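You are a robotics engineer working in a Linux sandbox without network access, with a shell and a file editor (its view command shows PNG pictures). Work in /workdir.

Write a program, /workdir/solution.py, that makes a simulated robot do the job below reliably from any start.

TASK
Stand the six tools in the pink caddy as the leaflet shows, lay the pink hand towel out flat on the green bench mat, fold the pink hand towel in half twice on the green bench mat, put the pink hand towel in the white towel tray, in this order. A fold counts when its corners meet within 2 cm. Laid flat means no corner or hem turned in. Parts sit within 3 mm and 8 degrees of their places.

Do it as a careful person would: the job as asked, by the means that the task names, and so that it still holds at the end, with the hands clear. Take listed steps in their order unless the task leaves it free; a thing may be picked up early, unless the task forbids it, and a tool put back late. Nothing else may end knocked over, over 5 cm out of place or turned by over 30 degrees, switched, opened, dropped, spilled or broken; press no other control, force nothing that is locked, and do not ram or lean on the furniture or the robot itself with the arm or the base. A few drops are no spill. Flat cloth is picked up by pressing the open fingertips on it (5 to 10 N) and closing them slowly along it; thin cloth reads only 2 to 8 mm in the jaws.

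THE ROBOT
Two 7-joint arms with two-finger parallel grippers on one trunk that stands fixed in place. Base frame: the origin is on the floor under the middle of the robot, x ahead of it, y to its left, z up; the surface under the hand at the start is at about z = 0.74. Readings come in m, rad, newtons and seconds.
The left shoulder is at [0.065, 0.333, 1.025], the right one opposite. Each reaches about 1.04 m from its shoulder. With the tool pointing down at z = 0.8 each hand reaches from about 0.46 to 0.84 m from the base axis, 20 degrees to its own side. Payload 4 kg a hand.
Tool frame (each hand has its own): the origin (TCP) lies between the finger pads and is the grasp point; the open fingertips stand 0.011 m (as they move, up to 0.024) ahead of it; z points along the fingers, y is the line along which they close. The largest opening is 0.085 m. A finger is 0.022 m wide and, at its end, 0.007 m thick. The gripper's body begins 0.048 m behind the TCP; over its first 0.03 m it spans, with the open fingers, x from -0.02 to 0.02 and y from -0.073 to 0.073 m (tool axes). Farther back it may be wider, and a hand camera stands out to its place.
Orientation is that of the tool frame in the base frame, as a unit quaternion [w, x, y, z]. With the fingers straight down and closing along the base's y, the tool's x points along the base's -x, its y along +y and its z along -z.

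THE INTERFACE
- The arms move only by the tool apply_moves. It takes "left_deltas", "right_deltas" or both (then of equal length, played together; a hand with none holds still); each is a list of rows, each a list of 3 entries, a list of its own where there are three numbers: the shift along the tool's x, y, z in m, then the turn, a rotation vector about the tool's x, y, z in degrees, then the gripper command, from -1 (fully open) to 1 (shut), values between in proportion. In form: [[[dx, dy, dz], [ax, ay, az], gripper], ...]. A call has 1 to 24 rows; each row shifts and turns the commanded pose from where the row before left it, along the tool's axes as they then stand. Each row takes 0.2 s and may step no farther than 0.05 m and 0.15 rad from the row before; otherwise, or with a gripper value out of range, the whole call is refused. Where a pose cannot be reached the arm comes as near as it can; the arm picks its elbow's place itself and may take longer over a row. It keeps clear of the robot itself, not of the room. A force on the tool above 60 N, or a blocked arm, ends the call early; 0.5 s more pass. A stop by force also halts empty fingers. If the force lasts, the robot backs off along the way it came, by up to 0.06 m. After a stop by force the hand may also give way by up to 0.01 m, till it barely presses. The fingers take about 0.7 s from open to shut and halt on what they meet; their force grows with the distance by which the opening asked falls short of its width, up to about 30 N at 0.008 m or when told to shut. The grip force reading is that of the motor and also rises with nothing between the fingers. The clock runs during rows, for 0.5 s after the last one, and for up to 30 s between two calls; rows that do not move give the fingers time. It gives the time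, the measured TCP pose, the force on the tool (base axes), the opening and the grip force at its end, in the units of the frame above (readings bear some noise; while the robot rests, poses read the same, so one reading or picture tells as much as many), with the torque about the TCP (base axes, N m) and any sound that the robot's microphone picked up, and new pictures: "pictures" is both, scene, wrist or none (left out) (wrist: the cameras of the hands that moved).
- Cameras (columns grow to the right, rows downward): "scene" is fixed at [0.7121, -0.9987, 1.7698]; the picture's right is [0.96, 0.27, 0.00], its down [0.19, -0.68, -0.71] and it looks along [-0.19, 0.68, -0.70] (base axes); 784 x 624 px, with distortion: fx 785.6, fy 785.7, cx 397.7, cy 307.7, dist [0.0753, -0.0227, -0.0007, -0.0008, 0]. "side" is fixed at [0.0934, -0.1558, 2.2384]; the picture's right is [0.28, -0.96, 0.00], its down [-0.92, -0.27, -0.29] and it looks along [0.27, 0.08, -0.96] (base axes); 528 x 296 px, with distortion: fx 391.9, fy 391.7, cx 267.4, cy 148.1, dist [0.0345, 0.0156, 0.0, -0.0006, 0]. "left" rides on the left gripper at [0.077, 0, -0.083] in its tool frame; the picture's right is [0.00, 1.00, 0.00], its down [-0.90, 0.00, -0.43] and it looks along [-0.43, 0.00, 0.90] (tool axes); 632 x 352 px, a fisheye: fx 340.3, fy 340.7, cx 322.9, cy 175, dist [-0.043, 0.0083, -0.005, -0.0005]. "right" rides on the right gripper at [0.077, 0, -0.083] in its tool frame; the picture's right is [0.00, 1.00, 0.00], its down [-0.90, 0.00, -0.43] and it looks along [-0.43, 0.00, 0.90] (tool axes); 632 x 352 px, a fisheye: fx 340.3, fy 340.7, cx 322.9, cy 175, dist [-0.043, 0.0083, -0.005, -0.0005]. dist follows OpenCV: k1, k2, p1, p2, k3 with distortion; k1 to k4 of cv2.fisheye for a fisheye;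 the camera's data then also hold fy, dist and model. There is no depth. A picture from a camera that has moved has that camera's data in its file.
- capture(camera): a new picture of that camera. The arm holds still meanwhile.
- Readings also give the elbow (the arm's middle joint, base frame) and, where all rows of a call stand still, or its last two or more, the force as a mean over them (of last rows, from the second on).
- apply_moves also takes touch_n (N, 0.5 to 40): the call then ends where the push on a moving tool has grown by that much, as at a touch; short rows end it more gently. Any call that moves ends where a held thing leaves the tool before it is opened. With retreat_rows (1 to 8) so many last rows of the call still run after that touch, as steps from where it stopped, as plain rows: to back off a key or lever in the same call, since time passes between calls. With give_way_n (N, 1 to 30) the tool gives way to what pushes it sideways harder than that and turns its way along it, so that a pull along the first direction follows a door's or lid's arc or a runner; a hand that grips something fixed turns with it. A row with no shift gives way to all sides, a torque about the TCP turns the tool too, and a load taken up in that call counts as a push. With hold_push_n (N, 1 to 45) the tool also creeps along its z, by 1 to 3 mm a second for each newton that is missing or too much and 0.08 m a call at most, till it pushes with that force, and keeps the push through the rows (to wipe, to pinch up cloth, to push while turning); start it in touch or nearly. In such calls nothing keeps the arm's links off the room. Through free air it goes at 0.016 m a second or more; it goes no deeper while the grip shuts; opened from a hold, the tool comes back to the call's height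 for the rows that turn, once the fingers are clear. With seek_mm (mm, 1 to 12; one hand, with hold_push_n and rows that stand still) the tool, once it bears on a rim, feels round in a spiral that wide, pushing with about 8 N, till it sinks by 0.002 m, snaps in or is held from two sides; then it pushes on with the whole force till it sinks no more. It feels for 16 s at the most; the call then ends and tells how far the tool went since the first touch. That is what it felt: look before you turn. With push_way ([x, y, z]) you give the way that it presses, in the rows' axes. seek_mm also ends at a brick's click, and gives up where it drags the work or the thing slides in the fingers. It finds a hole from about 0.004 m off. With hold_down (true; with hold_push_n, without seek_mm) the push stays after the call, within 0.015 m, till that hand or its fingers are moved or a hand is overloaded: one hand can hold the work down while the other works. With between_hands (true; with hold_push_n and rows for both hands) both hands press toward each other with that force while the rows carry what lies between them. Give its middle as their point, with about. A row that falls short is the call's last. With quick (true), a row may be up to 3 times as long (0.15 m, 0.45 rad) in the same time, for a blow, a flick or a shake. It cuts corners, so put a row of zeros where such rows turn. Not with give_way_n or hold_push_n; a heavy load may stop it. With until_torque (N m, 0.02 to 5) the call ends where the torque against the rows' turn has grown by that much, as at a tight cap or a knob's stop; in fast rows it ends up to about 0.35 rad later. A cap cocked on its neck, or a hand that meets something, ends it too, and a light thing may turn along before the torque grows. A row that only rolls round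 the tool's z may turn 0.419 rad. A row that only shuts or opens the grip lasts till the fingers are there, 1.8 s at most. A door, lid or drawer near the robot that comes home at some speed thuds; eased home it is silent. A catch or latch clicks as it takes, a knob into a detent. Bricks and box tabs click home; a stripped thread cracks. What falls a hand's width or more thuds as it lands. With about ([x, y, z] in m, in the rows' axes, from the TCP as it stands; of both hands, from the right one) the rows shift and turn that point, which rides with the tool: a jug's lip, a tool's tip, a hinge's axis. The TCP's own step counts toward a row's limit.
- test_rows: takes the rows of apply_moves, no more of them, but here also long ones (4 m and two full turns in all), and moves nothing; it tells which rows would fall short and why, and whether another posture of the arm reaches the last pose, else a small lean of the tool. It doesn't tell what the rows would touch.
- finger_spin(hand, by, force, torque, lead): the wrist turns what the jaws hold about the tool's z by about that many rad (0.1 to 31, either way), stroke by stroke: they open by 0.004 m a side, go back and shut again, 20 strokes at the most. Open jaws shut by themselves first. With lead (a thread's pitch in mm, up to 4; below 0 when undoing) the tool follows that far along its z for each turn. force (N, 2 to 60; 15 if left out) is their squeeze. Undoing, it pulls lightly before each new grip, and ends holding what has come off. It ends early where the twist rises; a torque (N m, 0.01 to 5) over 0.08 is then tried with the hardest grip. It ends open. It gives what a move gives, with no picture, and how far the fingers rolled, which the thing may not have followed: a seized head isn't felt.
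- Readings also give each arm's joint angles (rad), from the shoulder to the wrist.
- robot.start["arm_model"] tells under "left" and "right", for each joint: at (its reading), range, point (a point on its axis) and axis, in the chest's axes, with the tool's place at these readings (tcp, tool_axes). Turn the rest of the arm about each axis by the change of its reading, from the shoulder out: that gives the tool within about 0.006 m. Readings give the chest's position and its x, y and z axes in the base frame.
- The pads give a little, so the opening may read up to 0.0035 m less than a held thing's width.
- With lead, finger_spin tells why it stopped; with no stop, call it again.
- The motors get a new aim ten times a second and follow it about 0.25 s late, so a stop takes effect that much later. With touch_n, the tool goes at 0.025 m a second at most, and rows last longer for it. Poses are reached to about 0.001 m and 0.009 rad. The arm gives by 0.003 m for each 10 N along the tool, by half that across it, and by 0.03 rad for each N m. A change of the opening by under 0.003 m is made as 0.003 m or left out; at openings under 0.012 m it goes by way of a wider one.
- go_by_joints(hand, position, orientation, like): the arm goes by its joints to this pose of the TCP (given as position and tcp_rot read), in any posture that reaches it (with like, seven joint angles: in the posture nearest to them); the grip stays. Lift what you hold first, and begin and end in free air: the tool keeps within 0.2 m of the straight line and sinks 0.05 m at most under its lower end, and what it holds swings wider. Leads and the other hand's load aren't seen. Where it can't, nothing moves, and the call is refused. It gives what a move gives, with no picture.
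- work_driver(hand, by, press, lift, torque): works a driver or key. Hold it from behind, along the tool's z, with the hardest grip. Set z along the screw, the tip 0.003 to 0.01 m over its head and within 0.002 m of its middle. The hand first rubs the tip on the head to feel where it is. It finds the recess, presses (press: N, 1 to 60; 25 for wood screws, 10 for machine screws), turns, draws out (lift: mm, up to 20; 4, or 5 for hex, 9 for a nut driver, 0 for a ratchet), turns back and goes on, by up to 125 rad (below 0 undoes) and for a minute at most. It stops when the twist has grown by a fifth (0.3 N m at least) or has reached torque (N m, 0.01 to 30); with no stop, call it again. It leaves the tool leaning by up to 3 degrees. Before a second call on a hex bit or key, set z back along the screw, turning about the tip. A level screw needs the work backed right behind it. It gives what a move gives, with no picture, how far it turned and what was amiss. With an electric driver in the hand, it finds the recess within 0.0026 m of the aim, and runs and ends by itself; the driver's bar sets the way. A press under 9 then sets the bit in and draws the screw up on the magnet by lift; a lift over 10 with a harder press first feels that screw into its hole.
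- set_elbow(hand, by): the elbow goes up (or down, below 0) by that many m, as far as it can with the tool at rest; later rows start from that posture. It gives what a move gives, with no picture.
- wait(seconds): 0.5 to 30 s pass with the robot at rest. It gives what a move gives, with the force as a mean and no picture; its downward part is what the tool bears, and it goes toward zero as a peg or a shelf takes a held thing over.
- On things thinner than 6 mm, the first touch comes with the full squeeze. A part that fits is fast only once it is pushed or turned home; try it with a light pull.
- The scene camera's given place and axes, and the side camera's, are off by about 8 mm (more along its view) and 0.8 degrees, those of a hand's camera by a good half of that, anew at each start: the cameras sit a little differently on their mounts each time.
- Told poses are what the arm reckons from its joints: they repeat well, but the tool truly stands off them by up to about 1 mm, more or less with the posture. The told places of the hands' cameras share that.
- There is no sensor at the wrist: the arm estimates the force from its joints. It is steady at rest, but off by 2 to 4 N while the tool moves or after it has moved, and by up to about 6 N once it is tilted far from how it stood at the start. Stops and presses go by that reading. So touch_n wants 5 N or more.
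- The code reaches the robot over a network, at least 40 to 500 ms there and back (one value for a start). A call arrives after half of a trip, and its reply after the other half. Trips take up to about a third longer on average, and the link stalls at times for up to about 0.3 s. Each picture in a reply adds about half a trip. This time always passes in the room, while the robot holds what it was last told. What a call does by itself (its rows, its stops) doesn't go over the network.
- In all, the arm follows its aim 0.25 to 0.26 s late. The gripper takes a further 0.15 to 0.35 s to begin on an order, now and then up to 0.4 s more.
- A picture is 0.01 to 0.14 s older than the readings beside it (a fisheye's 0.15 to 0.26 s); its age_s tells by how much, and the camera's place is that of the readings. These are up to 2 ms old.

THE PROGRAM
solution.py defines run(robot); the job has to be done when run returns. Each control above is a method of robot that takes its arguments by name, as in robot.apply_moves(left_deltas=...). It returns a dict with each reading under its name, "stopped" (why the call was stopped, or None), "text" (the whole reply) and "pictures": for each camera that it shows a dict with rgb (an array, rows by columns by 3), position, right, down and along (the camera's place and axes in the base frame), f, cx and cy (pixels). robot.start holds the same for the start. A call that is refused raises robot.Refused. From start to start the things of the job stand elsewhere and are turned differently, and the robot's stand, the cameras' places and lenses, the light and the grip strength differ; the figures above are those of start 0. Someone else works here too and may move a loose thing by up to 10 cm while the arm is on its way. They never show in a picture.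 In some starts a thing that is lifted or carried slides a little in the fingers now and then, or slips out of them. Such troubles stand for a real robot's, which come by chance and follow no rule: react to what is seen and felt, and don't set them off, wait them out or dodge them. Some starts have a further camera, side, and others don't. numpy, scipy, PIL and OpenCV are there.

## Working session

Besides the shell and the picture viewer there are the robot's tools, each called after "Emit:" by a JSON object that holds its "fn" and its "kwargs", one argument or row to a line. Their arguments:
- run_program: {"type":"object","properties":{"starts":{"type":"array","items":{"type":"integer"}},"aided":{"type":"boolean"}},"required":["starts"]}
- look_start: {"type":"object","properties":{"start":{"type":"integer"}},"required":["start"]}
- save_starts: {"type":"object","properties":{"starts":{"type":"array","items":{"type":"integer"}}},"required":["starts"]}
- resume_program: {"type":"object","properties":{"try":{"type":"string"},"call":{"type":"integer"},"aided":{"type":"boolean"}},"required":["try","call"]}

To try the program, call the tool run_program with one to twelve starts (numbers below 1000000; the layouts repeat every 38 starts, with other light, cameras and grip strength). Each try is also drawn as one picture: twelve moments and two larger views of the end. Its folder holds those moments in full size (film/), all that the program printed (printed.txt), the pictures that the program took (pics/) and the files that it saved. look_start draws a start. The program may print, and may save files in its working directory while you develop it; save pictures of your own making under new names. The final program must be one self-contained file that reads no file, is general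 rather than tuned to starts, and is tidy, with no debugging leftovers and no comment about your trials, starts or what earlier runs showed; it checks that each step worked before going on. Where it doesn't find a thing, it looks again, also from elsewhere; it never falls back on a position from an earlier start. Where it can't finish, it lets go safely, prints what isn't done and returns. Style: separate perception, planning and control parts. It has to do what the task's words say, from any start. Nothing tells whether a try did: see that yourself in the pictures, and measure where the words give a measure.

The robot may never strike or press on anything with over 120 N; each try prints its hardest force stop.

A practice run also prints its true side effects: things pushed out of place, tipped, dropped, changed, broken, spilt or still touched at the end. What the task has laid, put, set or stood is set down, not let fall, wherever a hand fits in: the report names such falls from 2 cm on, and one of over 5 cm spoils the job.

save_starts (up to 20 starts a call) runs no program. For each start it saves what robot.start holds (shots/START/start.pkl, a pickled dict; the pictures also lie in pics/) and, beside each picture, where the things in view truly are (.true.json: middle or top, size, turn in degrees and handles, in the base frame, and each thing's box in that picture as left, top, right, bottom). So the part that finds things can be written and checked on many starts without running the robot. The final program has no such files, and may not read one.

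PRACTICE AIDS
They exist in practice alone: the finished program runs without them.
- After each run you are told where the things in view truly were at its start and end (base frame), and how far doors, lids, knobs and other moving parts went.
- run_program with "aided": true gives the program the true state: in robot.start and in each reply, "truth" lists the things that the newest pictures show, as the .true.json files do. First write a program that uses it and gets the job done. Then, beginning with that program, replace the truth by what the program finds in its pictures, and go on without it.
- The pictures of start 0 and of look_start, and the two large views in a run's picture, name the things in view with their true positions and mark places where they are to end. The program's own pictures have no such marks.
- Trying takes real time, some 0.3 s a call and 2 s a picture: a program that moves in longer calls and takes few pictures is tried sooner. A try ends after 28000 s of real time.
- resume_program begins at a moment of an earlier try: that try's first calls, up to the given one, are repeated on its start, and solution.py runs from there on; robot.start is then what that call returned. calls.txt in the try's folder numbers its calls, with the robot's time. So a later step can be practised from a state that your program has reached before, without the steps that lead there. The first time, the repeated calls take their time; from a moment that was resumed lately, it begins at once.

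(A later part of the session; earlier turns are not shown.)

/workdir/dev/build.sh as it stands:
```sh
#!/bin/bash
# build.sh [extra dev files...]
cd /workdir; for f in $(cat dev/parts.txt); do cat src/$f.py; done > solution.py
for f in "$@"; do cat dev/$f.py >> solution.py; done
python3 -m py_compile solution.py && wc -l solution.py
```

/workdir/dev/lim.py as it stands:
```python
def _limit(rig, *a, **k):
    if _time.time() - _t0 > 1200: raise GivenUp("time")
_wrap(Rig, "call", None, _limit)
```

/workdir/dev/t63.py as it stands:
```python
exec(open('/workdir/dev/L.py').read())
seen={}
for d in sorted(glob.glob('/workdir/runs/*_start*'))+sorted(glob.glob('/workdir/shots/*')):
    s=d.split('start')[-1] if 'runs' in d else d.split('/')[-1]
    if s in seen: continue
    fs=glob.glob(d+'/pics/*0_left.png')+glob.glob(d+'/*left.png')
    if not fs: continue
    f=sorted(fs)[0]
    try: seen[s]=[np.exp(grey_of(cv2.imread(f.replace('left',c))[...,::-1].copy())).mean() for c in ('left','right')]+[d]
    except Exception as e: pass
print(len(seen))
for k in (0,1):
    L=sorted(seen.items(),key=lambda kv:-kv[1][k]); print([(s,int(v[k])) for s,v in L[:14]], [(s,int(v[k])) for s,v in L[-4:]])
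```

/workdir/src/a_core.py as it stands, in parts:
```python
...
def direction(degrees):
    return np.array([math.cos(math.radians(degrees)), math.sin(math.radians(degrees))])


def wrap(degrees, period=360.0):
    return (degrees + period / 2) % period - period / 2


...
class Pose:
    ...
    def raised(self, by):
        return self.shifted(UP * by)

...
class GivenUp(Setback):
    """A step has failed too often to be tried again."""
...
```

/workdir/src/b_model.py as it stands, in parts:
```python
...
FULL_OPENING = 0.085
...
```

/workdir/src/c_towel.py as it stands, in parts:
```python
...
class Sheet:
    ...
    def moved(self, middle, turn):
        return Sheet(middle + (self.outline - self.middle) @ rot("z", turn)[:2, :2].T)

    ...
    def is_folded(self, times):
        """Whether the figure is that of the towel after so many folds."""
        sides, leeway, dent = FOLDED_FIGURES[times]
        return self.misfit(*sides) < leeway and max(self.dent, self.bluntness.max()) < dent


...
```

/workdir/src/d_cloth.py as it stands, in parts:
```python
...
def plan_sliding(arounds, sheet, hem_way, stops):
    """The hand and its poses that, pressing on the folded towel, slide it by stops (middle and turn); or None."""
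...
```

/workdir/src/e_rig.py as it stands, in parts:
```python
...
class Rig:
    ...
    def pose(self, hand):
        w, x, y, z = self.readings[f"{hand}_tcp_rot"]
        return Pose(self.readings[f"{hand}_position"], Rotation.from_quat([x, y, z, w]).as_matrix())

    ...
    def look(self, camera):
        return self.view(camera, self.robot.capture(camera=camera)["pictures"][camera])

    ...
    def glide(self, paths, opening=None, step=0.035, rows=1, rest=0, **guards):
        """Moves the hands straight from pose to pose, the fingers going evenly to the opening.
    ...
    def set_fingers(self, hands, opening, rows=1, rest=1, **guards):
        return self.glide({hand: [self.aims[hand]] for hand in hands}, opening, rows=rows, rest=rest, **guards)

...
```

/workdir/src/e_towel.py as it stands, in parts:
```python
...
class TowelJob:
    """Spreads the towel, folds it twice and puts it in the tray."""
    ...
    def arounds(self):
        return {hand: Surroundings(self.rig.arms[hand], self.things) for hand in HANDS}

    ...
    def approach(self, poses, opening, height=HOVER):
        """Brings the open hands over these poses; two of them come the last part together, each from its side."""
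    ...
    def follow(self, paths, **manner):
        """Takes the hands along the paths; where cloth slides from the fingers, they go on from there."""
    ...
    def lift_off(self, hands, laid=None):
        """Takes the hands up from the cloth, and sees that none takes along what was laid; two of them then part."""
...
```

View /workdir/view/a.png

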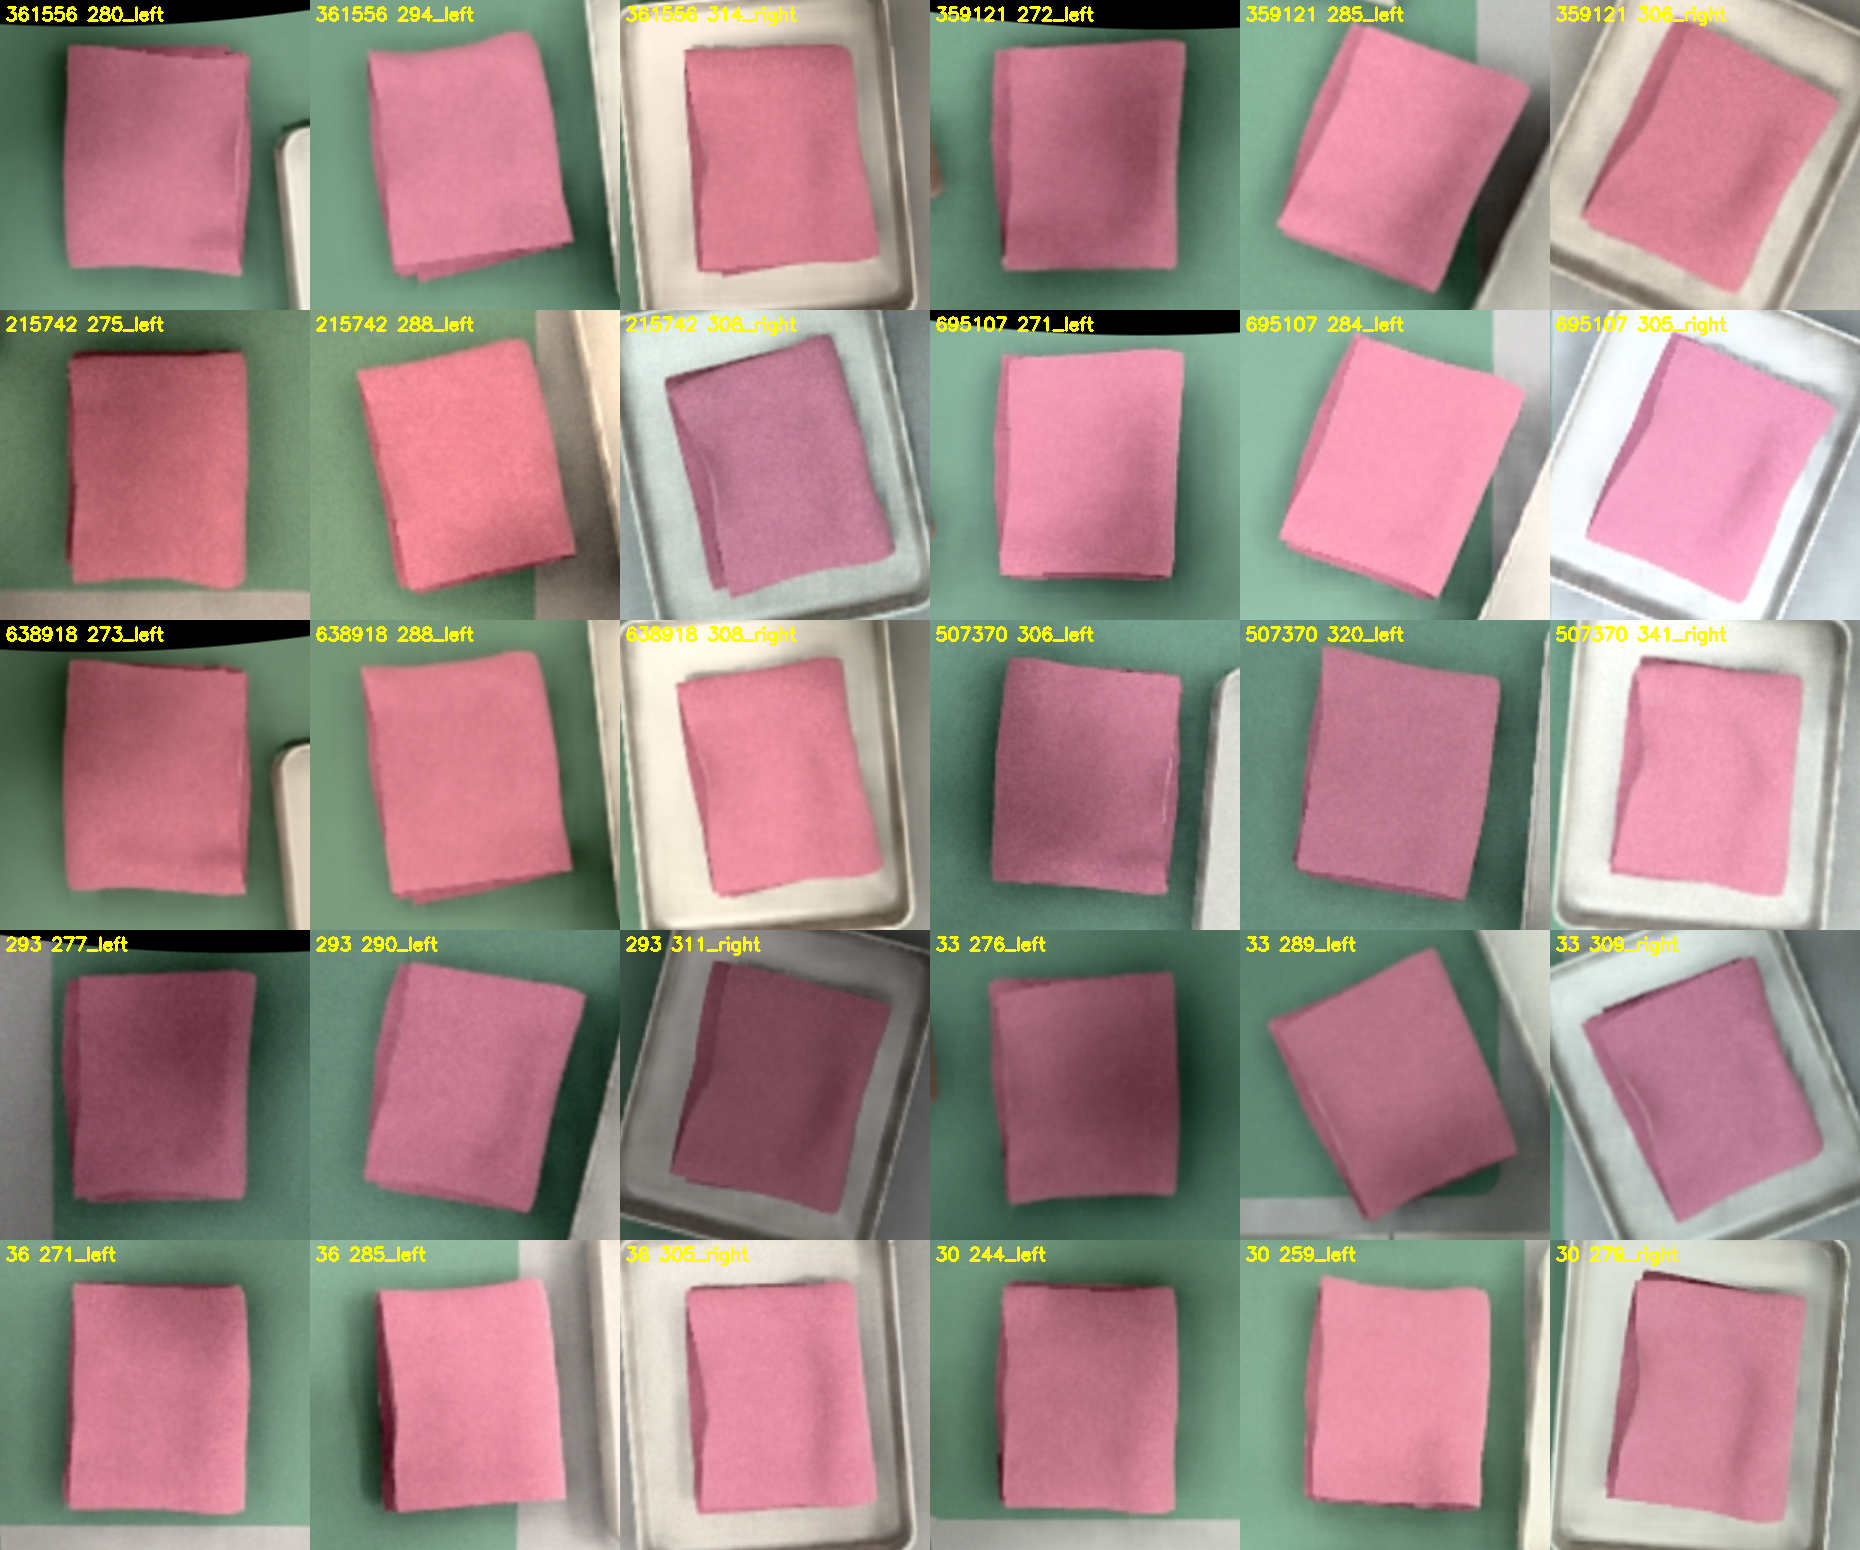

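Emit:
{"fn": "save_starts", "kwargs": {
  "starts": [700001,700102,700203,700304,700405,700506,700607,700708,700809,700910,701011,701112,701213,701314,701415,701516,701617,701718,701819,701920]
}}

```text
shots/700001: start.pkl, pics/000_scene.true.json, pics/000_right.true.json, pics/000_left.true.json, pics/000_side.true.json
shots/700102: start.pkl, pics/000_scene.true.json, pics/000_right.true.json, pics/000_left.true.json, pics/000_side.true.json
shots/700203: start.pkl, pics/000_scene.true.json, pics/000_right.true.json, pics/000_left.true.json, pics/000_side.true.json
shots/700304: start.pkl, pics/000_scene.true.json, pics/000_right.true.json, pics/000_left.true.json, pics/000_side.true.json
shots/700405: start.pkl, pics/000_scene.true.json, pics/000_right.true.json, pics/000_left.true.json, pics/000_side.true.json
shots/700506: start.pkl, pics/000_scene.true.json, pics/000_right.true.json, pics/000_left.true.json, pics/000_side.true.json
shots/700607: start.pkl, pics/000_scene.true.json, pics/000_right.true.json, pics/000_left.true.json, pics/000_side.true.json
shots/700708: start.pkl, pics/000_scene.true.json, pics/000_right.true.json, pics/000_left.true.json, pics/000_side.true.json
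shots/700809: start.pkl, pics/000_scene.true.json, pics/000_right.true.json, pics/000_left.true.json, pics/000_side.true.json
shots/700910: start.pkl, pics/000_scene.true.json, pics/000_right.true.json, pics/000_left.true.json, pics/000_side.true.json
shots/701011: start.pkl, pics/000_scene.true.json, pics/000_right.true.json, pics/000_left.true.json, pics/000_side.true.json
shots/701112: start.pkl, pics/000_scene.true.json, pics/000_right.true.json, pics/000_left.true.json, pics/000_side.true.json
shots/701213: start.pkl, pics/000_scene.true.json, pics/000_right.true.json, pics/000_left.true.json, pics/000_side.true.json
shots/701314: start.pkl, pics/000_scene.true.json, pics/000_right.true.json, pics/000_left.true.json, pics/000_side.true.json
shots/701415: start.pkl, pics/000_scene.true.json, pics/000_right.true.json, pics/000_left.true.json, pics/000_side.true.json
shots/701516: start.pkl, pics/000_scene.true.json, pics/000_right.true.json, pics/000_left.true.json, pics/000_side.true.json
shots/701617: start.pkl, pics/000_scene.true.json, pics/000_right.true.json, pics/000_left.true.json, pics/000_side.true.json
shots/701718: start.pkl, pics/000_scene.true.json, pics/000_right.true.json, pics/000_left.true.json, pics/000_side.true.json
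shots/701819: start.pkl, pics/000_scene.true.json, pics/000_right.true.json, pics/000_left.true.json, pics/000_side.true.json
shots/701920: start.pkl, pics/000_scene.true.json, pics/000_right.true.json, pics/000_left.true.json, pics/000_side.true.json
```

```bash
cd /workdir; timeout 100 python3 dev/t63.py; for f in runs/072_*/log.txt runs/069_*/log.txt; do s=${f%/log.txt}; s=${s##*start}; echo -n "L$((s%38)):$(grep -m1 'kind S4' $f | awk '{print $1"/"$2}') "; done; echo
cat > dev/exp.py <<'E'

def _slide(self, hand, path, push, rows=1):
    rig = self.rig
    self.approach({hand: path[0]}, FULL_OPENING)
    rig.glide({hand: [path[0].raised(0.022)]}, step=0.02)
    rig.glide({hand: [path[0].raised(-0.004)]}, step=0.004, touch_n=8)
    if push > 6: rig.set_fingers([hand], None, rows=4, rest=0, hold_push_n=push)
    sunk = path[0].p[2] - rig.aims[hand].p[2]
    self.follow({hand: [pose.raised(-sunk) for pose in path[1:]]}, step=0.012, rows=rows, hold_push_n=push)
    turn = rig.pose(hand).yaw - path[0].yaw
    self.ways = [way + turn for way in self.ways]
    self.lift_off([hand])
def _state(self, tag):
    self.rig.look("scene")
    x = _T.get("pink hand towel"); c = np.array(x["own_corners"]); u = direction(self.ways[1]); M = np.array([u, direction(self.ways[0])])
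    if not hasattr(self, "order"): self.order = np.argsort(c[:, 2])
    c = c[self.order]
    log("EXP", tag, " ".join("%+d,%+d" % tuple(np.round(M @ (q - c[0])[:2] * 1e3)) for q in c[1:]), "z", ((c[:, 2] - 0.74) * 1e3).round(), "top %.0f" % (x["top_z"] * 1e3 - 740))
def _stow(self, sheet, lined_up):
    h = int(abs(self.rig.robot.start["left_position"][0]) * 1e4 + abs(self.rig.robot.start["pictures"]["scene"]["f"]) * 10)
    place = self.place[0] + [-0.01, 0.01]
    _state(self, "begin")
    trials = [[(15, 1), (10, 1), (6, 1), (6, 8)], [(10, 1), (15, 1), (6, 1), (10, 8)], [(6, 1), (15, 1), (10, 1), (3, 1)]][h % 3]
    for k, (push, rows) in enumerate(trials):
        turn = 180 * np.sign(wrap(self.ways[1] - self.ways[0]))
        stops = [(sheet.middle, 0.0)] + [(place, share * turn) for share in np.linspace(0, 1, 7)]
        plan = plan_sliding(self.arounds(), sheet, self.ways[0], stops)
        if plan is None:
            log("EXP noplan"); break
        _slide(self, *plan, push, rows)
        _state(self, f"P{push}r{rows}{plan[0][0]}")
        sheet = sheet.moved(place, turn)
    raise GivenUp("experiment over")
TowelJob.stow = _stow
TowelJob.corners_meet = lambda self, sheet: bool(self.ways) and sheet.is_folded(len(self.ways))
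E
sed -i 's/> 1200/> 840/' dev/lim.py; dev/build.sh hooks skip lim exp; grep -n "def moved" -A4 src/c_towel.py
```

```text
156
[('853953', 249), ('700506', 227), ('695107', 204), ('700102', 203), ('35', 203), ('99', 202), ('701112', 200), ('22', 199), ('247', 195), ('118', 194), ('209', 194), ('90', 193), ('126', 192), ('17', 192)] [('100', 132), ('160', 131), ('127', 130), ('170', 129)]
[('701718', 242), ('695107', 240), ('118', 228), ('250', 219), ('129', 217), ('580144', 217), ('137', 216), ('121', 213), ('65', 208), ('247', 206), ('638918', 205), ('81', 205), ('77', 202), ('290', 202)] [('58', 137), ('15', 131), ('409', 129), ('293', 113)]
L0:273.6/648 L4:391.5/916 L12: L13: L19:393.4/964 L20:361.4/888 L21:313.0/829 L22:262.4/637 L24:369.0/939 L25:362.3/885 L26:329.3/850 L27: L0:905.3/2077 L1:887.3/1580 L2:630.4/1301 L6:553.4/1196 L8:500.1/1038 L9:552.9/1134 L10: L11:1222.6/2861 L14:522.3/1068 L16:873.0/1886 L17:514.5/992 L18:646.6/1270 
2926 solution.py
148:    def moved(self, middle, turn):
149-        return Sheet(middle + (self.outline - self.middle) @ rot("z", turn)[:2, :2].T)
150-
151-    def depths(self, points):
152-        """How far inside each of the sides the points lie."""
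```

```bash
cd /workdir; sed -i 's/> 840/> 1020/' dev/lim.py; dev/build.sh hooks skip lim exp
```

```text
2926 solution.py
```

Emit:
{"fn": "run_program", "kwargs": {
  "starts": [379,126197,580144,380000,760000,570000,380022,760022,570022,380026],
  "aided": true
}}

```text
start 379: the program ran to its end; ended at 398 s after 141 calls; force stops 0; side effects: none; picture: runs/077_start379/film.png
truly, at the start (base frame, m): manicure caddy middle [0.641, 0.192, 0.76], turned -89.0 degrees; almond oil bottle middle [0.449, 0.182, 0.78], turned 84.0 degrees; shine block middle [0.508, 0.158, 0.789], turned -90.0 degrees; glass nail file middle [0.508, 0.198, 0.806], turned -90.0 degrees; dusting brush middle [0.564, 0.192, 0.789], turned 5.0 degrees; corrector pen middle [0.509, 0.28, 0.8], turned -90.0 degrees; balm stick middle [0.508, 0.32, 0.781], turned -90.0 degrees; pink hand towel middle [0.579, -0.05, 0.758], its own corners [[0.564, -0.017, 0.743], [0.515, -0.13, 0.743], [0.709, -0.157, 0.743], [0.694, 0.073, 0.757]], 44% lying open; green bench mat top [0.638, -0.07, 0.74], turned -90.0 degrees; towel tray top [0.616, -0.312, 0.744], turned -98.0 degrees; left manicure caddy parts board middle [0.508, 0.26, 0.752], turned -90.0 degrees; white towel tray middle [0.616, -0.312, 0.755], turned -98.0 degrees
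truly, at the end (base frame, m): manicure caddy middle [0.641, 0.192, 0.76], turned -89.0 degrees; almond oil bottle middle [0.449, 0.182, 0.78], turned 84.0 degrees; shine block middle [0.508, 0.158, 0.789], turned -90.0 degrees; glass nail file middle [0.508, 0.198, 0.806], turned -90.0 degrees; dusting brush middle [0.564, 0.192, 0.789], turned 5.0 degrees; corrector pen middle [0.509, 0.28, 0.8], turned -90.0 degrees; balm stick middle [0.508, 0.32, 0.781], turned -90.0 degrees; pink hand towel middle [0.541, -0.11, 0.752], its own corners [[0.604, -0.192, 0.758], [0.606, -0.193, 0.75], [0.615, -0.189, 0.743], [0.606, -0.184, 0.762]], 27% lying open; green bench mat top [0.638, -0.07, 0.74], turned -90.0 degrees; towel tray top [0.616, -0.313, 0.744], turned -98.0 degrees; white towel tray middle [0.616, -0.313, 0.755], turned -98.0 degrees; left manicure caddy parts board middle [0.508, 0.26, 0.752], turned -90.0 degrees; manicure caddy leaflet middle [0.983, -0.068, 0.873], turned -100.0 degrees
Stopped, as time. Not done: standing the almond oil bottle in the caddy; standing the shine block in the caddy; standing the dusting brush in the caddy; standing the glass nail file in the caddy; standing the balm stick in the caddy; standing the corrector pen in the caddy; putting it in the tray.

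start 126197: the program ran to its end; ended at 372 s after 136 calls; force stops 0; side effects: none; picture: runs/077_start126197/film.png
truly, at the start (base frame, m): manicure caddy middle [0.641, 0.192, 0.76], turned -89.0 degrees; almond oil bottle middle [0.449, 0.182, 0.78], turned 84.0 degrees; shine block middle [0.508, 0.158, 0.789], turned -90.0 degrees; glass nail file middle [0.508, 0.198, 0.806], turned -90.0 degrees; dusting brush middle [0.564, 0.192, 0.789], turned 5.0 degrees; corrector pen middle [0.509, 0.28, 0.8], turned -90.0 degrees; balm stick middle [0.508, 0.32, 0.781], turned -90.0 degrees; pink hand towel middle [0.579, -0.05, 0.758], its own corners [[0.564, -0.017, 0.743], [0.515, -0.13, 0.743], [0.709, -0.157, 0.743], [0.694, 0.073, 0.757]], 44% lying open; green bench mat top [0.638, -0.07, 0.74], turned -90.0 degrees; towel tray top [0.616, -0.312, 0.744], turned -98.0 degrees; white towel tray middle [0.616, -0.312, 0.755], turned -98.0 degrees; left manicure caddy parts board middle [0.508, 0.26, 0.752], turned -90.0 degrees
truly, at the end (base frame, m): manicure caddy middle [0.641, 0.192, 0.76], turned -89.0 degrees; almond oil bottle middle [0.449, 0.182, 0.78], turned 84.0 degrees; shine block middle [0.508, 0.158, 0.789], turned -90.0 degrees; glass nail file middle [0.508, 0.198, 0.806], turned -90.0 degrees; dusting brush middle [0.564, 0.192, 0.789], turned 5.0 degrees; corrector pen middle [0.509, 0.28, 0.8], turned -90.0 degrees; balm stick middle [0.508, 0.32, 0.781], turned -90.0 degrees; pink hand towel middle [0.609, -0.053, 0.753], its own corners [[0.702, -0.108, 0.752], [0.701, -0.1, 0.747], [0.712, -0.079, 0.743], [0.699, -0.106, 0.766]], 26% lying open; green bench mat top [0.638, -0.07, 0.74], turned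 -90.0 degrees; towel tray top [0.618, -0.325, 0.744], turned -96.0 degrees; left manicure caddy parts board middle [0.508, 0.26, 0.752], turned -90.0 degrees; white towel tray middle [0.618, -0.325, 0.755], turned -96.0 degrees
Stopped, as experiment over. Not done: standing the almond oil bottle in the caddy; standing the shine block in the caddy; standing the dusting brush in the caddy; standing the glass nail file in the caddy; standing the balm stick in the caddy; standing the corrector pen in the caddy; putting it in the tray.

start 580144: the program ran to its end; ended at 384 s after 146 calls; force stops 0; side effects: none; picture: runs/077_start580144/film.png
truly, at the start (base frame, m): manicure caddy middle [0.576, 0.248, 0.76], turned 39.0 degrees; almond oil bottle middle [0.407, 0.182, 0.784], turned -89.0 degrees; shine block middle [0.348, 0.149, 0.785], turned -50.0 degrees; glass nail file middle [0.407, 0.141, 0.806], turned -89.0 degrees; dusting brush middle [0.365, 0.338, 0.789], turned 154.0 degrees; corrector pen middle [0.407, 0.223, 0.8], turned -89.0 degrees; balm stick middle [0.405, 0.263, 0.781], turned -89.0 degrees; pink hand towel middle [0.451, -0.118, 0.76], its own corners [[0.443, -0.09, 0.743], [0.394, -0.196, 0.743], [0.594, -0.131, 0.746], [0.452, -0.004, 0.765]], 33% lying open; green bench mat top [0.538, -0.12, 0.74], turned -90.0 degrees; towel tray top [0.534, -0.489, 0.744], turned -86.0 degrees; left manicure caddy parts board middle [0.406, 0.203, 0.752], turned -89.0 degrees; white towel tray middle [0.534, -0.489, 0.755], turned -86.0 degrees; manicure caddy leaflet middle [0.869, -0.167, 0.873], turned -74.0 degrees
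truly, at the end (base frame, m): manicure caddy middle [0.576, 0.248, 0.76], turned 39.0 degrees; almond oil bottle middle [0.407, 0.182, 0.784], turned -89.0 degrees; shine block middle [0.348, 0.149, 0.785], turned -50.0 degrees; glass nail file middle [0.407, 0.141, 0.806], turned -89.0 degrees; dusting brush middle [0.365, 0.338, 0.789], turned 154.0 degrees; corrector pen middle [0.407, 0.223, 0.8], turned -89.0 degrees; balm stick middle [0.405, 0.263, 0.781], turned -89.0 degrees; pink hand towel middle [0.511, -0.108, 0.752], its own corners [[0.61, -0.152, 0.744], [0.602, -0.16, 0.76], [0.601, -0.162, 0.754], [0.597, -0.168, 0.748]], 25% lying open; green bench mat top [0.538, -0.12, 0.74], turned -90.0 degrees; towel tray top [0.534, -0.489, 0.744], turned -86.0 degrees; left manicure caddy parts board middle [0.406, 0.203, 0.752], turned -89.0 degrees; manicure caddy leaflet middle [0.87, -0.167, 0.873], turned -74.0 degrees; white towel tray middle [0.534, -0.489, 0.755], turned -86.0 degrees
Stopped, as time. Not done: standing the almond oil bottle in the caddy; standing the shine block in the caddy; standing the dusting brush in the caddy; standing the glass nail file in the caddy; standing the balm stick in the caddy; standing the corrector pen in the caddy; putting it in the tray.

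start 380000: the program ran to its end; ended at 367 s after 134 calls; force stops 0; side effects: none; picture: runs/077_start380000/film.png
truly, at the start (base frame, m): manicure caddy middle [0.533, 0.343, 0.76], turned -109.0 degrees; almond oil bottle middle [0.381, 0.247, 0.784], turned -99.0 degrees; shine block middle [0.368, 0.167, 0.789], turned -99.0 degrees; glass nail file middle [0.375, 0.206, 0.806], turned -99.0 degrees; dusting brush middle [0.293, 0.296, 0.789], turned 137.0 degrees; corrector pen middle [0.389, 0.287, 0.8], turned -99.0 degrees; balm stick middle [0.394, 0.327, 0.781], turned -99.0 degrees; pink hand towel middle [0.462, -0.126, 0.759], its own corners [[0.441, -0.096, 0.743], [0.394, -0.217, 0.743], [0.635, -0.174, 0.743], [0.504, 0.026, 0.745]], 44% lying open; green bench mat top [0.488, -0.07, 0.74], turned -90.0 degrees; towel tray top [0.528, -0.32, 0.744], turned -100.0 degrees; left manicure caddy parts board middle [0.385, 0.268, 0.752], turned -99.0 degrees; white towel tray middle [0.528, -0.32, 0.755], turned -100.0 degrees
truly, at the end (base frame, m): manicure caddy middle [0.533, 0.343, 0.76], turned -109.0 degrees; almond oil bottle middle [0.381, 0.247, 0.784], turned -99.0 degrees; shine block middle [0.368, 0.167, 0.789], turned -99.0 degrees; glass nail file middle [0.375, 0.206, 0.806], turned -99.0 degrees; dusting brush middle [0.293, 0.296, 0.789], turned 137.0 degrees; corrector pen middle [0.389, 0.287, 0.8], turned -99.0 degrees; balm stick middle [0.394, 0.327, 0.781], turned -99.0 degrees; pink hand towel middle [0.453, -0.016, 0.76], its own corners [[0.538, 0.024, 0.748], [0.541, 0.012, 0.754], [0.532, 0.017, 0.76], [0.542, 0.001, 0.744]], 20% lying open; green bench mat top [0.488, -0.07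, 0.74], turned -90.0 degrees; towel tray top [0.528, -0.32, 0.744], turned -100.0 degrees; left manicure caddy parts board middle [0.385, 0.268, 0.752], turned -99.0 degrees; white towel tray middle [0.528, -0.32, 0.755], turned -100.0 degrees
Stopped, as experiment over. Not done: standing the almond oil bottle in the caddy; standing the shine block in the caddy; standing the dusting brush in the caddy; standing the glass nail file in the caddy; standing the balm stick in the caddy; standing the corrector pen in the caddy; putting it in the tray.

start 760000: the program ran to its end; ended at 344 s after 136 calls; force stops 0; side effects: none; picture: runs/077_start760000/film.png
truly, at the start (base frame, m): manicure caddy middle [0.533, 0.343, 0.76], turned -109.0 degrees; almond oil bottle middle [0.381, 0.247, 0.784], turned -99.0 degrees; shine block middle [0.368, 0.167, 0.789], turned -99.0 degrees; glass nail file middle [0.375, 0.206, 0.806], turned -99.0 degrees; dusting brush middle [0.293, 0.296, 0.789], turned 137.0 degrees; corrector pen middle [0.389, 0.287, 0.8], turned -99.0 degrees; balm stick middle [0.394, 0.327, 0.781], turned -99.0 degrees; pink hand towel middle [0.462, -0.126, 0.759], its own corners [[0.441, -0.096, 0.743], [0.394, -0.217, 0.743], [0.635, -0.174, 0.743], [0.504, 0.026, 0.745]], 44% lying open; green bench mat top [0.488, -0.07, 0.74], turned -90.0 degrees; towel tray top [0.528, -0.32, 0.744], turned -100.0 degrees; white towel tray middle [0.528, -0.32, 0.755], turned -100.0 degrees; left manicure caddy parts board middle [0.385, 0.268, 0.752], turned -99.0 degrees; manicure caddy leaflet middle [0.824, -0.155, 0.873], turned -88.0 degrees
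truly, at the end (base frame, m): manicure caddy middle [0.533, 0.343, 0.76], turned -109.0 degrees; almond oil bottle middle [0.381, 0.247, 0.784], turned -99.0 degrees; shine block middle [0.368, 0.167, 0.789], turned -99.0 degrees; glass nail file middle [0.375, 0.206, 0.806], turned -99.0 degrees; dusting brush middle [0.293, 0.296, 0.789], turned 137.0 degrees; corrector pen middle [0.389, 0.287, 0.8], turned -99.0 degrees; balm stick middle [0.394, 0.327, 0.781], turned -99.0 degrees; pink hand towel middle [0.461, -0.019, 0.752], its own corners [[0.566, 0.009, 0.747], [0.563, 0.02, 0.753], [0.555, 0.011, 0.762], [0.567, -0.013, 0.744]], 26% lying open; green bench mat top [0.488, -0.07, 0.74], turned -90.0 degrees; towel tray top [0.528, -0.32, 0.744], turned -100.0 degrees; left manicure caddy parts board middle [0.385, 0.268, 0.752], turned -99.0 degrees; white towel tray middle [0.528, -0.32, 0.755], turned -100.0 degrees
Stopped, as experiment over. Not done: standing the almond oil bottle in the caddy; standing the shine block in the caddy; standing the dusting brush in the caddy; standing the glass nail file in the caddy; standing the balm stick in the caddy; standing the corrector pen in the caddy; putting it in the tray.

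start 570000: the program ran to its end; ended at 379 s after 136 calls; force stops 0; side effects: none; picture: runs/077_start570000/film.png
truly, at the start (base frame, m): manicure caddy middle [0.533, 0.343, 0.76], turned -109.0 degrees; almond oil bottle middle [0.381, 0.247, 0.784], turned -99.0 degrees; shine block middle [0.368, 0.167, 0.789], turned -99.0 degrees; glass nail file middle [0.375, 0.206, 0.806], turned -99.0 degrees; dusting brush middle [0.293, 0.296, 0.789], turned 137.0 degrees; corrector pen middle [0.39, 0.287, 0.8], turned -99.0 degrees; balm stick middle [0.395, 0.327, 0.781], turned -99.0 degrees; pink hand towel middle [0.462, -0.126, 0.759], its own corners [[0.44, -0.096, 0.743], [0.394, -0.217, 0.743], [0.635, -0.175, 0.743], [0.504, 0.025, 0.745]], 44% lying open; green bench mat top [0.488, -0.07, 0.74], turned -90.0 degrees; towel tray top [0.527, -0.32, 0.744], turned -100.0 degrees; left manicure caddy parts board middle [0.385, 0.267, 0.752], turned -99.0 degrees; white towel tray middle [0.527, -0.32, 0.755], turned -100.0 degrees
truly, at the end (base frame, m): manicure caddy middle [0.533, 0.343, 0.76], turned -109.0 degrees; almond oil bottle middle [0.381, 0.247, 0.784], turned -99.0 degrees; shine block middle [0.368, 0.167, 0.789], turned -99.0 degrees; glass nail file middle [0.375, 0.206, 0.806], turned -99.0 degrees; dusting brush middle [0.293, 0.296, 0.789], turned 137.0 degrees; corrector pen middle [0.39, 0.287, 0.8], turned -99.0 degrees; balm stick middle [0.395, 0.327, 0.781], turned -99.0 degrees; pink hand towel middle [0.46, -0.016, 0.752], its own corners [[0.56, 0.025, 0.748], [0.554, 0.027, 0.757], [0.551, 0.021, 0.762], [0.565, 0.002, 0.745]], 26% lying open; green bench mat top [0.488, -0.07,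 0.74], turned -90.0 degrees; towel tray top [0.527, -0.32, 0.744], turned -100.0 degrees; left manicure caddy parts board middle [0.385, 0.267, 0.752], turned -99.0 degrees; white towel tray middle [0.527, -0.32, 0.755], turned -100.0 degrees
Stopped, as experiment over. Not done: standing the almond oil bottle in the caddy; standing the shine block in the caddy; standing the dusting brush in the caddy; standing the glass nail file in the caddy; standing the balm stick in the caddy; standing the corrector pen in the caddy; putting it in the tray.

start 380022: the program ran to its end; ended at 351 s after 135 calls; force stops 0; side effects: none; picture: runs/077_start380022/film.png
truly, at the start (base frame, m): manicure caddy middle [0.675, 0.201, 0.76], turned 79.0 degrees; almond oil bottle middle [0.566, 0.322, 0.78], turned 136.0 degrees; shine block middle [0.45, 0.283, 0.785], turned 49.0 degrees; glass nail file middle [0.508, 0.198, 0.806], turned -90.0 degrees; dusting brush middle [0.438, 0.422, 0.789], turned 30.0 degrees; corrector pen middle [0.509, 0.28, 0.8], turned -90.0 degrees; balm stick middle [0.508, 0.32, 0.781], turned -90.0 degrees; pink hand towel middle [0.567, -0.069, 0.758], its own corners [[0.546, -0.049, 0.743], [0.545, -0.164, 0.744], [0.738, -0.074, 0.743], [0.601, 0.087, 0.745]], 43% lying open; green bench mat top [0.638, -0.07, 0.74], turned -90.0 degrees; towel tray top [0.595, -0.395, 0.744], turned -115.0 degrees; left manicure caddy parts board middle [0.508, 0.26, 0.752], turned -90.0 degrees; white towel tray middle [0.595, -0.395, 0.755], turned -115.0 degrees
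truly, at the end (base frame, m): manicure caddy middle [0.675, 0.201, 0.76], turned 79.0 degrees; almond oil bottle middle [0.566, 0.322, 0.78], turned 136.0 degrees; shine block middle [0.45, 0.283, 0.785], turned 49.0 degrees; glass nail file middle [0.508, 0.198, 0.806], turned -90.0 degrees; dusting brush middle [0.438, 0.422, 0.789], turned 30.0 degrees; corrector pen middle [0.509, 0.28, 0.8], turned -90.0 degrees; balm stick middle [0.508, 0.32, 0.781], turned -90.0 degrees; pink hand towel middle [0.617, -0.079, 0.756], its own corners [[0.711, -0.063, 0.746], [0.716, -0.059, 0.758], [0.713, -0.07, 0.764], [0.714, -0.083, 0.747]], 23% lying open; green bench mat top [0.638, -0.07, 0.74], turned -90.0 degrees; towel tray top [0.595, -0.395, 0.744], turned -115.0 degrees; left manicure caddy parts board middle [0.508, 0.26, 0.752], turned -90.0 degrees; white towel tray middle [0.595, -0.395, 0.755], turned -115.0 degrees
Stopped, as experiment over. Not done: standing the almond oil bottle in the caddy; standing the shine block in the caddy; standing the dusting brush in the caddy; standing the glass nail file in the caddy; standing the balm stick in the caddy; standing the corrector pen in the caddy; putting it in the tray.

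start 760022: the program ran to its end; ended at 370 s after 136 calls; force stops 0; side effects: none; picture: runs/077_start760022/film.png
truly, at the start (base frame, m): manicure caddy middle [0.675, 0.201, 0.76], turned 79.0 degrees; almond oil bottle middle [0.566, 0.322, 0.78], turned 136.0 degrees; shine block middle [0.45, 0.283, 0.785], turned 49.0 degrees; glass nail file middle [0.508, 0.198, 0.806], turned -90.0 degrees; dusting brush middle [0.438, 0.422, 0.789], turned 30.0 degrees; corrector pen middle [0.509, 0.28, 0.8], turned -90.0 degrees; balm stick middle [0.508, 0.32, 0.781], turned -90.0 degrees; pink hand towel middle [0.567, -0.069, 0.758], its own corners [[0.546, -0.049, 0.743], [0.545, -0.164, 0.744], [0.738, -0.074, 0.743], [0.601, 0.087, 0.745]], 43% lying open; green bench mat top [0.638, -0.07, 0.74], turned -90.0 degrees; towel tray top [0.595, -0.395, 0.744], turned -115.0 degrees; left manicure caddy parts board middle [0.508, 0.26, 0.752], turned -90.0 degrees; white towel tray middle [0.595, -0.395, 0.755], turned -115.0 degrees
truly, at the end (base frame, m): manicure caddy middle [0.675, 0.201, 0.76], turned 79.0 degrees; almond oil bottle middle [0.566, 0.322, 0.78], turned 136.0 degrees; shine block middle [0.45, 0.283, 0.785], turned 49.0 degrees; glass nail file middle [0.508, 0.198, 0.806], turned -90.0 degrees; dusting brush middle [0.438, 0.422, 0.789], turned 30.0 degrees; corrector pen middle [0.509, 0.28, 0.8], turned -90.0 degrees; balm stick middle [0.508, 0.32, 0.781], turned -90.0 degrees; pink hand towel middle [0.612, -0.079, 0.752], its own corners [[0.711, -0.042, 0.747], [0.711, -0.035, 0.752], [0.709, -0.043, 0.761], [0.717, -0.067, 0.747]], 26% lying open; green bench mat top [0.638, -0.07, 0.74],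 turned -90.0 degrees; towel tray top [0.595, -0.395, 0.744], turned -115.0 degrees; left manicure caddy parts board middle [0.508, 0.26, 0.752], turned -90.0 degrees; white towel tray middle [0.595, -0.395, 0.755], turned -115.0 degrees
Stopped, as experiment over. Not done: standing the almond oil bottle in the caddy; standing the shine block in the caddy; standing the dusting brush in the caddy; standing the glass nail file in the caddy; standing the balm stick in the caddy; standing the corrector pen in the caddy; putting it in the tray.

start 570022: the program ran to its end; ended at 397 s after 135 calls; force stops 0; side effects: none; picture: runs/077_start570022/film.png
truly, at the start (base frame, m): manicure caddy middle [0.675, 0.201, 0.76], turned 79.0 degrees; almond oil bottle middle [0.566, 0.322, 0.78], turned 136.0 degrees; shine block middle [0.45, 0.283, 0.785], turned 49.0 degrees; glass nail file middle [0.508, 0.198, 0.806], turned -90.0 degrees; dusting brush middle [0.438, 0.422, 0.789], turned 30.0 degrees; corrector pen middle [0.509, 0.28, 0.8], turned -90.0 degrees; balm stick middle [0.508, 0.32, 0.781], turned -90.0 degrees; pink hand towel middle [0.567, -0.069, 0.758], its own corners [[0.546, -0.049, 0.743], [0.545, -0.164, 0.744], [0.738, -0.074, 0.743], [0.601, 0.087, 0.745]], 43% lying open; green bench mat top [0.638, -0.07, 0.74], turned -90.0 degrees; towel tray top [0.595, -0.396, 0.744], turned -115.0 degrees; left manicure caddy parts board middle [0.508, 0.26, 0.752], turned -90.0 degrees; white towel tray middle [0.595, -0.396, 0.755], turned -115.0 degrees
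truly, at the end (base frame, m): manicure caddy middle [0.675, 0.201, 0.76], turned 79.0 degrees; almond oil bottle middle [0.566, 0.322, 0.78], turned 136.0 degrees; shine block middle [0.45, 0.283, 0.785], turned 49.0 degrees; glass nail file middle [0.508, 0.198, 0.806], turned -90.0 degrees; dusting brush middle [0.438, 0.422, 0.789], turned 30.0 degrees; corrector pen middle [0.509, 0.28, 0.8], turned -90.0 degrees; balm stick middle [0.508, 0.32, 0.781], turned -90.0 degrees; pink hand towel middle [0.613, -0.075, 0.754], its own corners [[0.715, -0.047, 0.747], [0.712, -0.046, 0.755], [0.705, -0.046, 0.763], [0.715, -0.072, 0.746]], 24% lying open; green bench mat top [0.638, -0.07, 0.74], turned -90.0 degrees; towel tray top [0.595, -0.396, 0.744], turned -115.0 degrees; left manicure caddy parts board middle [0.508, 0.26, 0.752], turned -90.0 degrees; white towel tray middle [0.595, -0.396, 0.755], turned -115.0 degrees
Stopped, as experiment over. Not done: standing the almond oil bottle in the caddy; standing the shine block in the caddy; standing the dusting brush in the caddy; standing the glass nail file in the caddy; standing the balm stick in the caddy; standing the corrector pen in the caddy; putting it in the tray.

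start 380026: the program ran to its end; ended at 403 s after 156 calls; force stops 0; side effects: hand towel is still touched; picture: runs/077_start380026/film.png
truly, at the start (base frame, m): manicure caddy middle [0.549, 0.162, 0.76], turned 170.0 degrees; almond oil bottle middle [0.372, 0.308, 0.78], turned 107.0 degrees; shine block middle [0.379, 0.231, 0.785], turned 175.0 degrees; glass nail file middle [0.331, 0.159, 0.806], turned -85.0 degrees; dusting brush middle [0.316, 0.323, 0.793], turned -85.0 degrees; corrector pen middle [0.325, 0.241, 0.8], turned -85.0 degrees; balm stick middle [0.32, 0.281, 0.781], turned -85.0 degrees; pink hand towel middle [0.463, -0.076, 0.757], its own corners [[0.451, -0.045, 0.743], [0.399, -0.153, 0.744], [0.603, -0.122, 0.743], [0.562, 0.069, 0.745]], 45% lying open; green bench mat top [0.488, -0.07, 0.74], turned -90.0 degrees; towel tray top [0.474, -0.334, 0.744], turned -118.0 degrees; white towel tray middle [0.474, -0.334, 0.755], turned -118.0 degrees; manicure caddy leaflet middle [0.831, -0.06, 0.873], turned -91.0 degrees; left manicure caddy parts board middle [0.325, 0.221, 0.752], turned -85.0 degrees
truly, at the end (base frame, m): manicure caddy middle [0.549, 0.162, 0.76], turned 170.0 degrees; almond oil bottle middle [0.372, 0.308, 0.78], turned 107.0 degrees; shine block middle [0.379, 0.231, 0.785], turned 175.0 degrees; glass nail file middle [0.331, 0.159, 0.806], turned -85.0 degrees; dusting brush middle [0.316, 0.323, 0.793], turned -85.0 degrees; corrector pen middle [0.325, 0.241, 0.8], turned -85.0 degrees; balm stick middle [0.32, 0.281, 0.781], turned -85.0 degrees; pink hand towel middle [0.463, -0.038, 0.755], its own corners [[0.56, -0.022, 0.749], [0.563, -0.018, 0.755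], [0.556, -0.021, 0.767], [0.558, -0.04, 0.747]], 23% lying open; green bench mat top [0.488, -0.07, 0.74], turned -90.0 degrees; towel tray top [0.474, -0.334, 0.744], turned -118.0 degrees; left manicure caddy parts board middle [0.325, 0.221, 0.752], turned -85.0 degrees; white towel tray middle [0.474, -0.334, 0.755], turned -118.0 degrees; manicure caddy leaflet middle [0.831, -0.06, 0.873], turned -91.0 degrees
Stopped, as time. Not done: standing the almond oil bottle in the caddy; standing the shine block in the caddy; standing the dusting brush in the caddy; standing the glass nail file in the caddy; standing the balm stick in the caddy; standing the corrector pen in the caddy; putting it in the tray.
```

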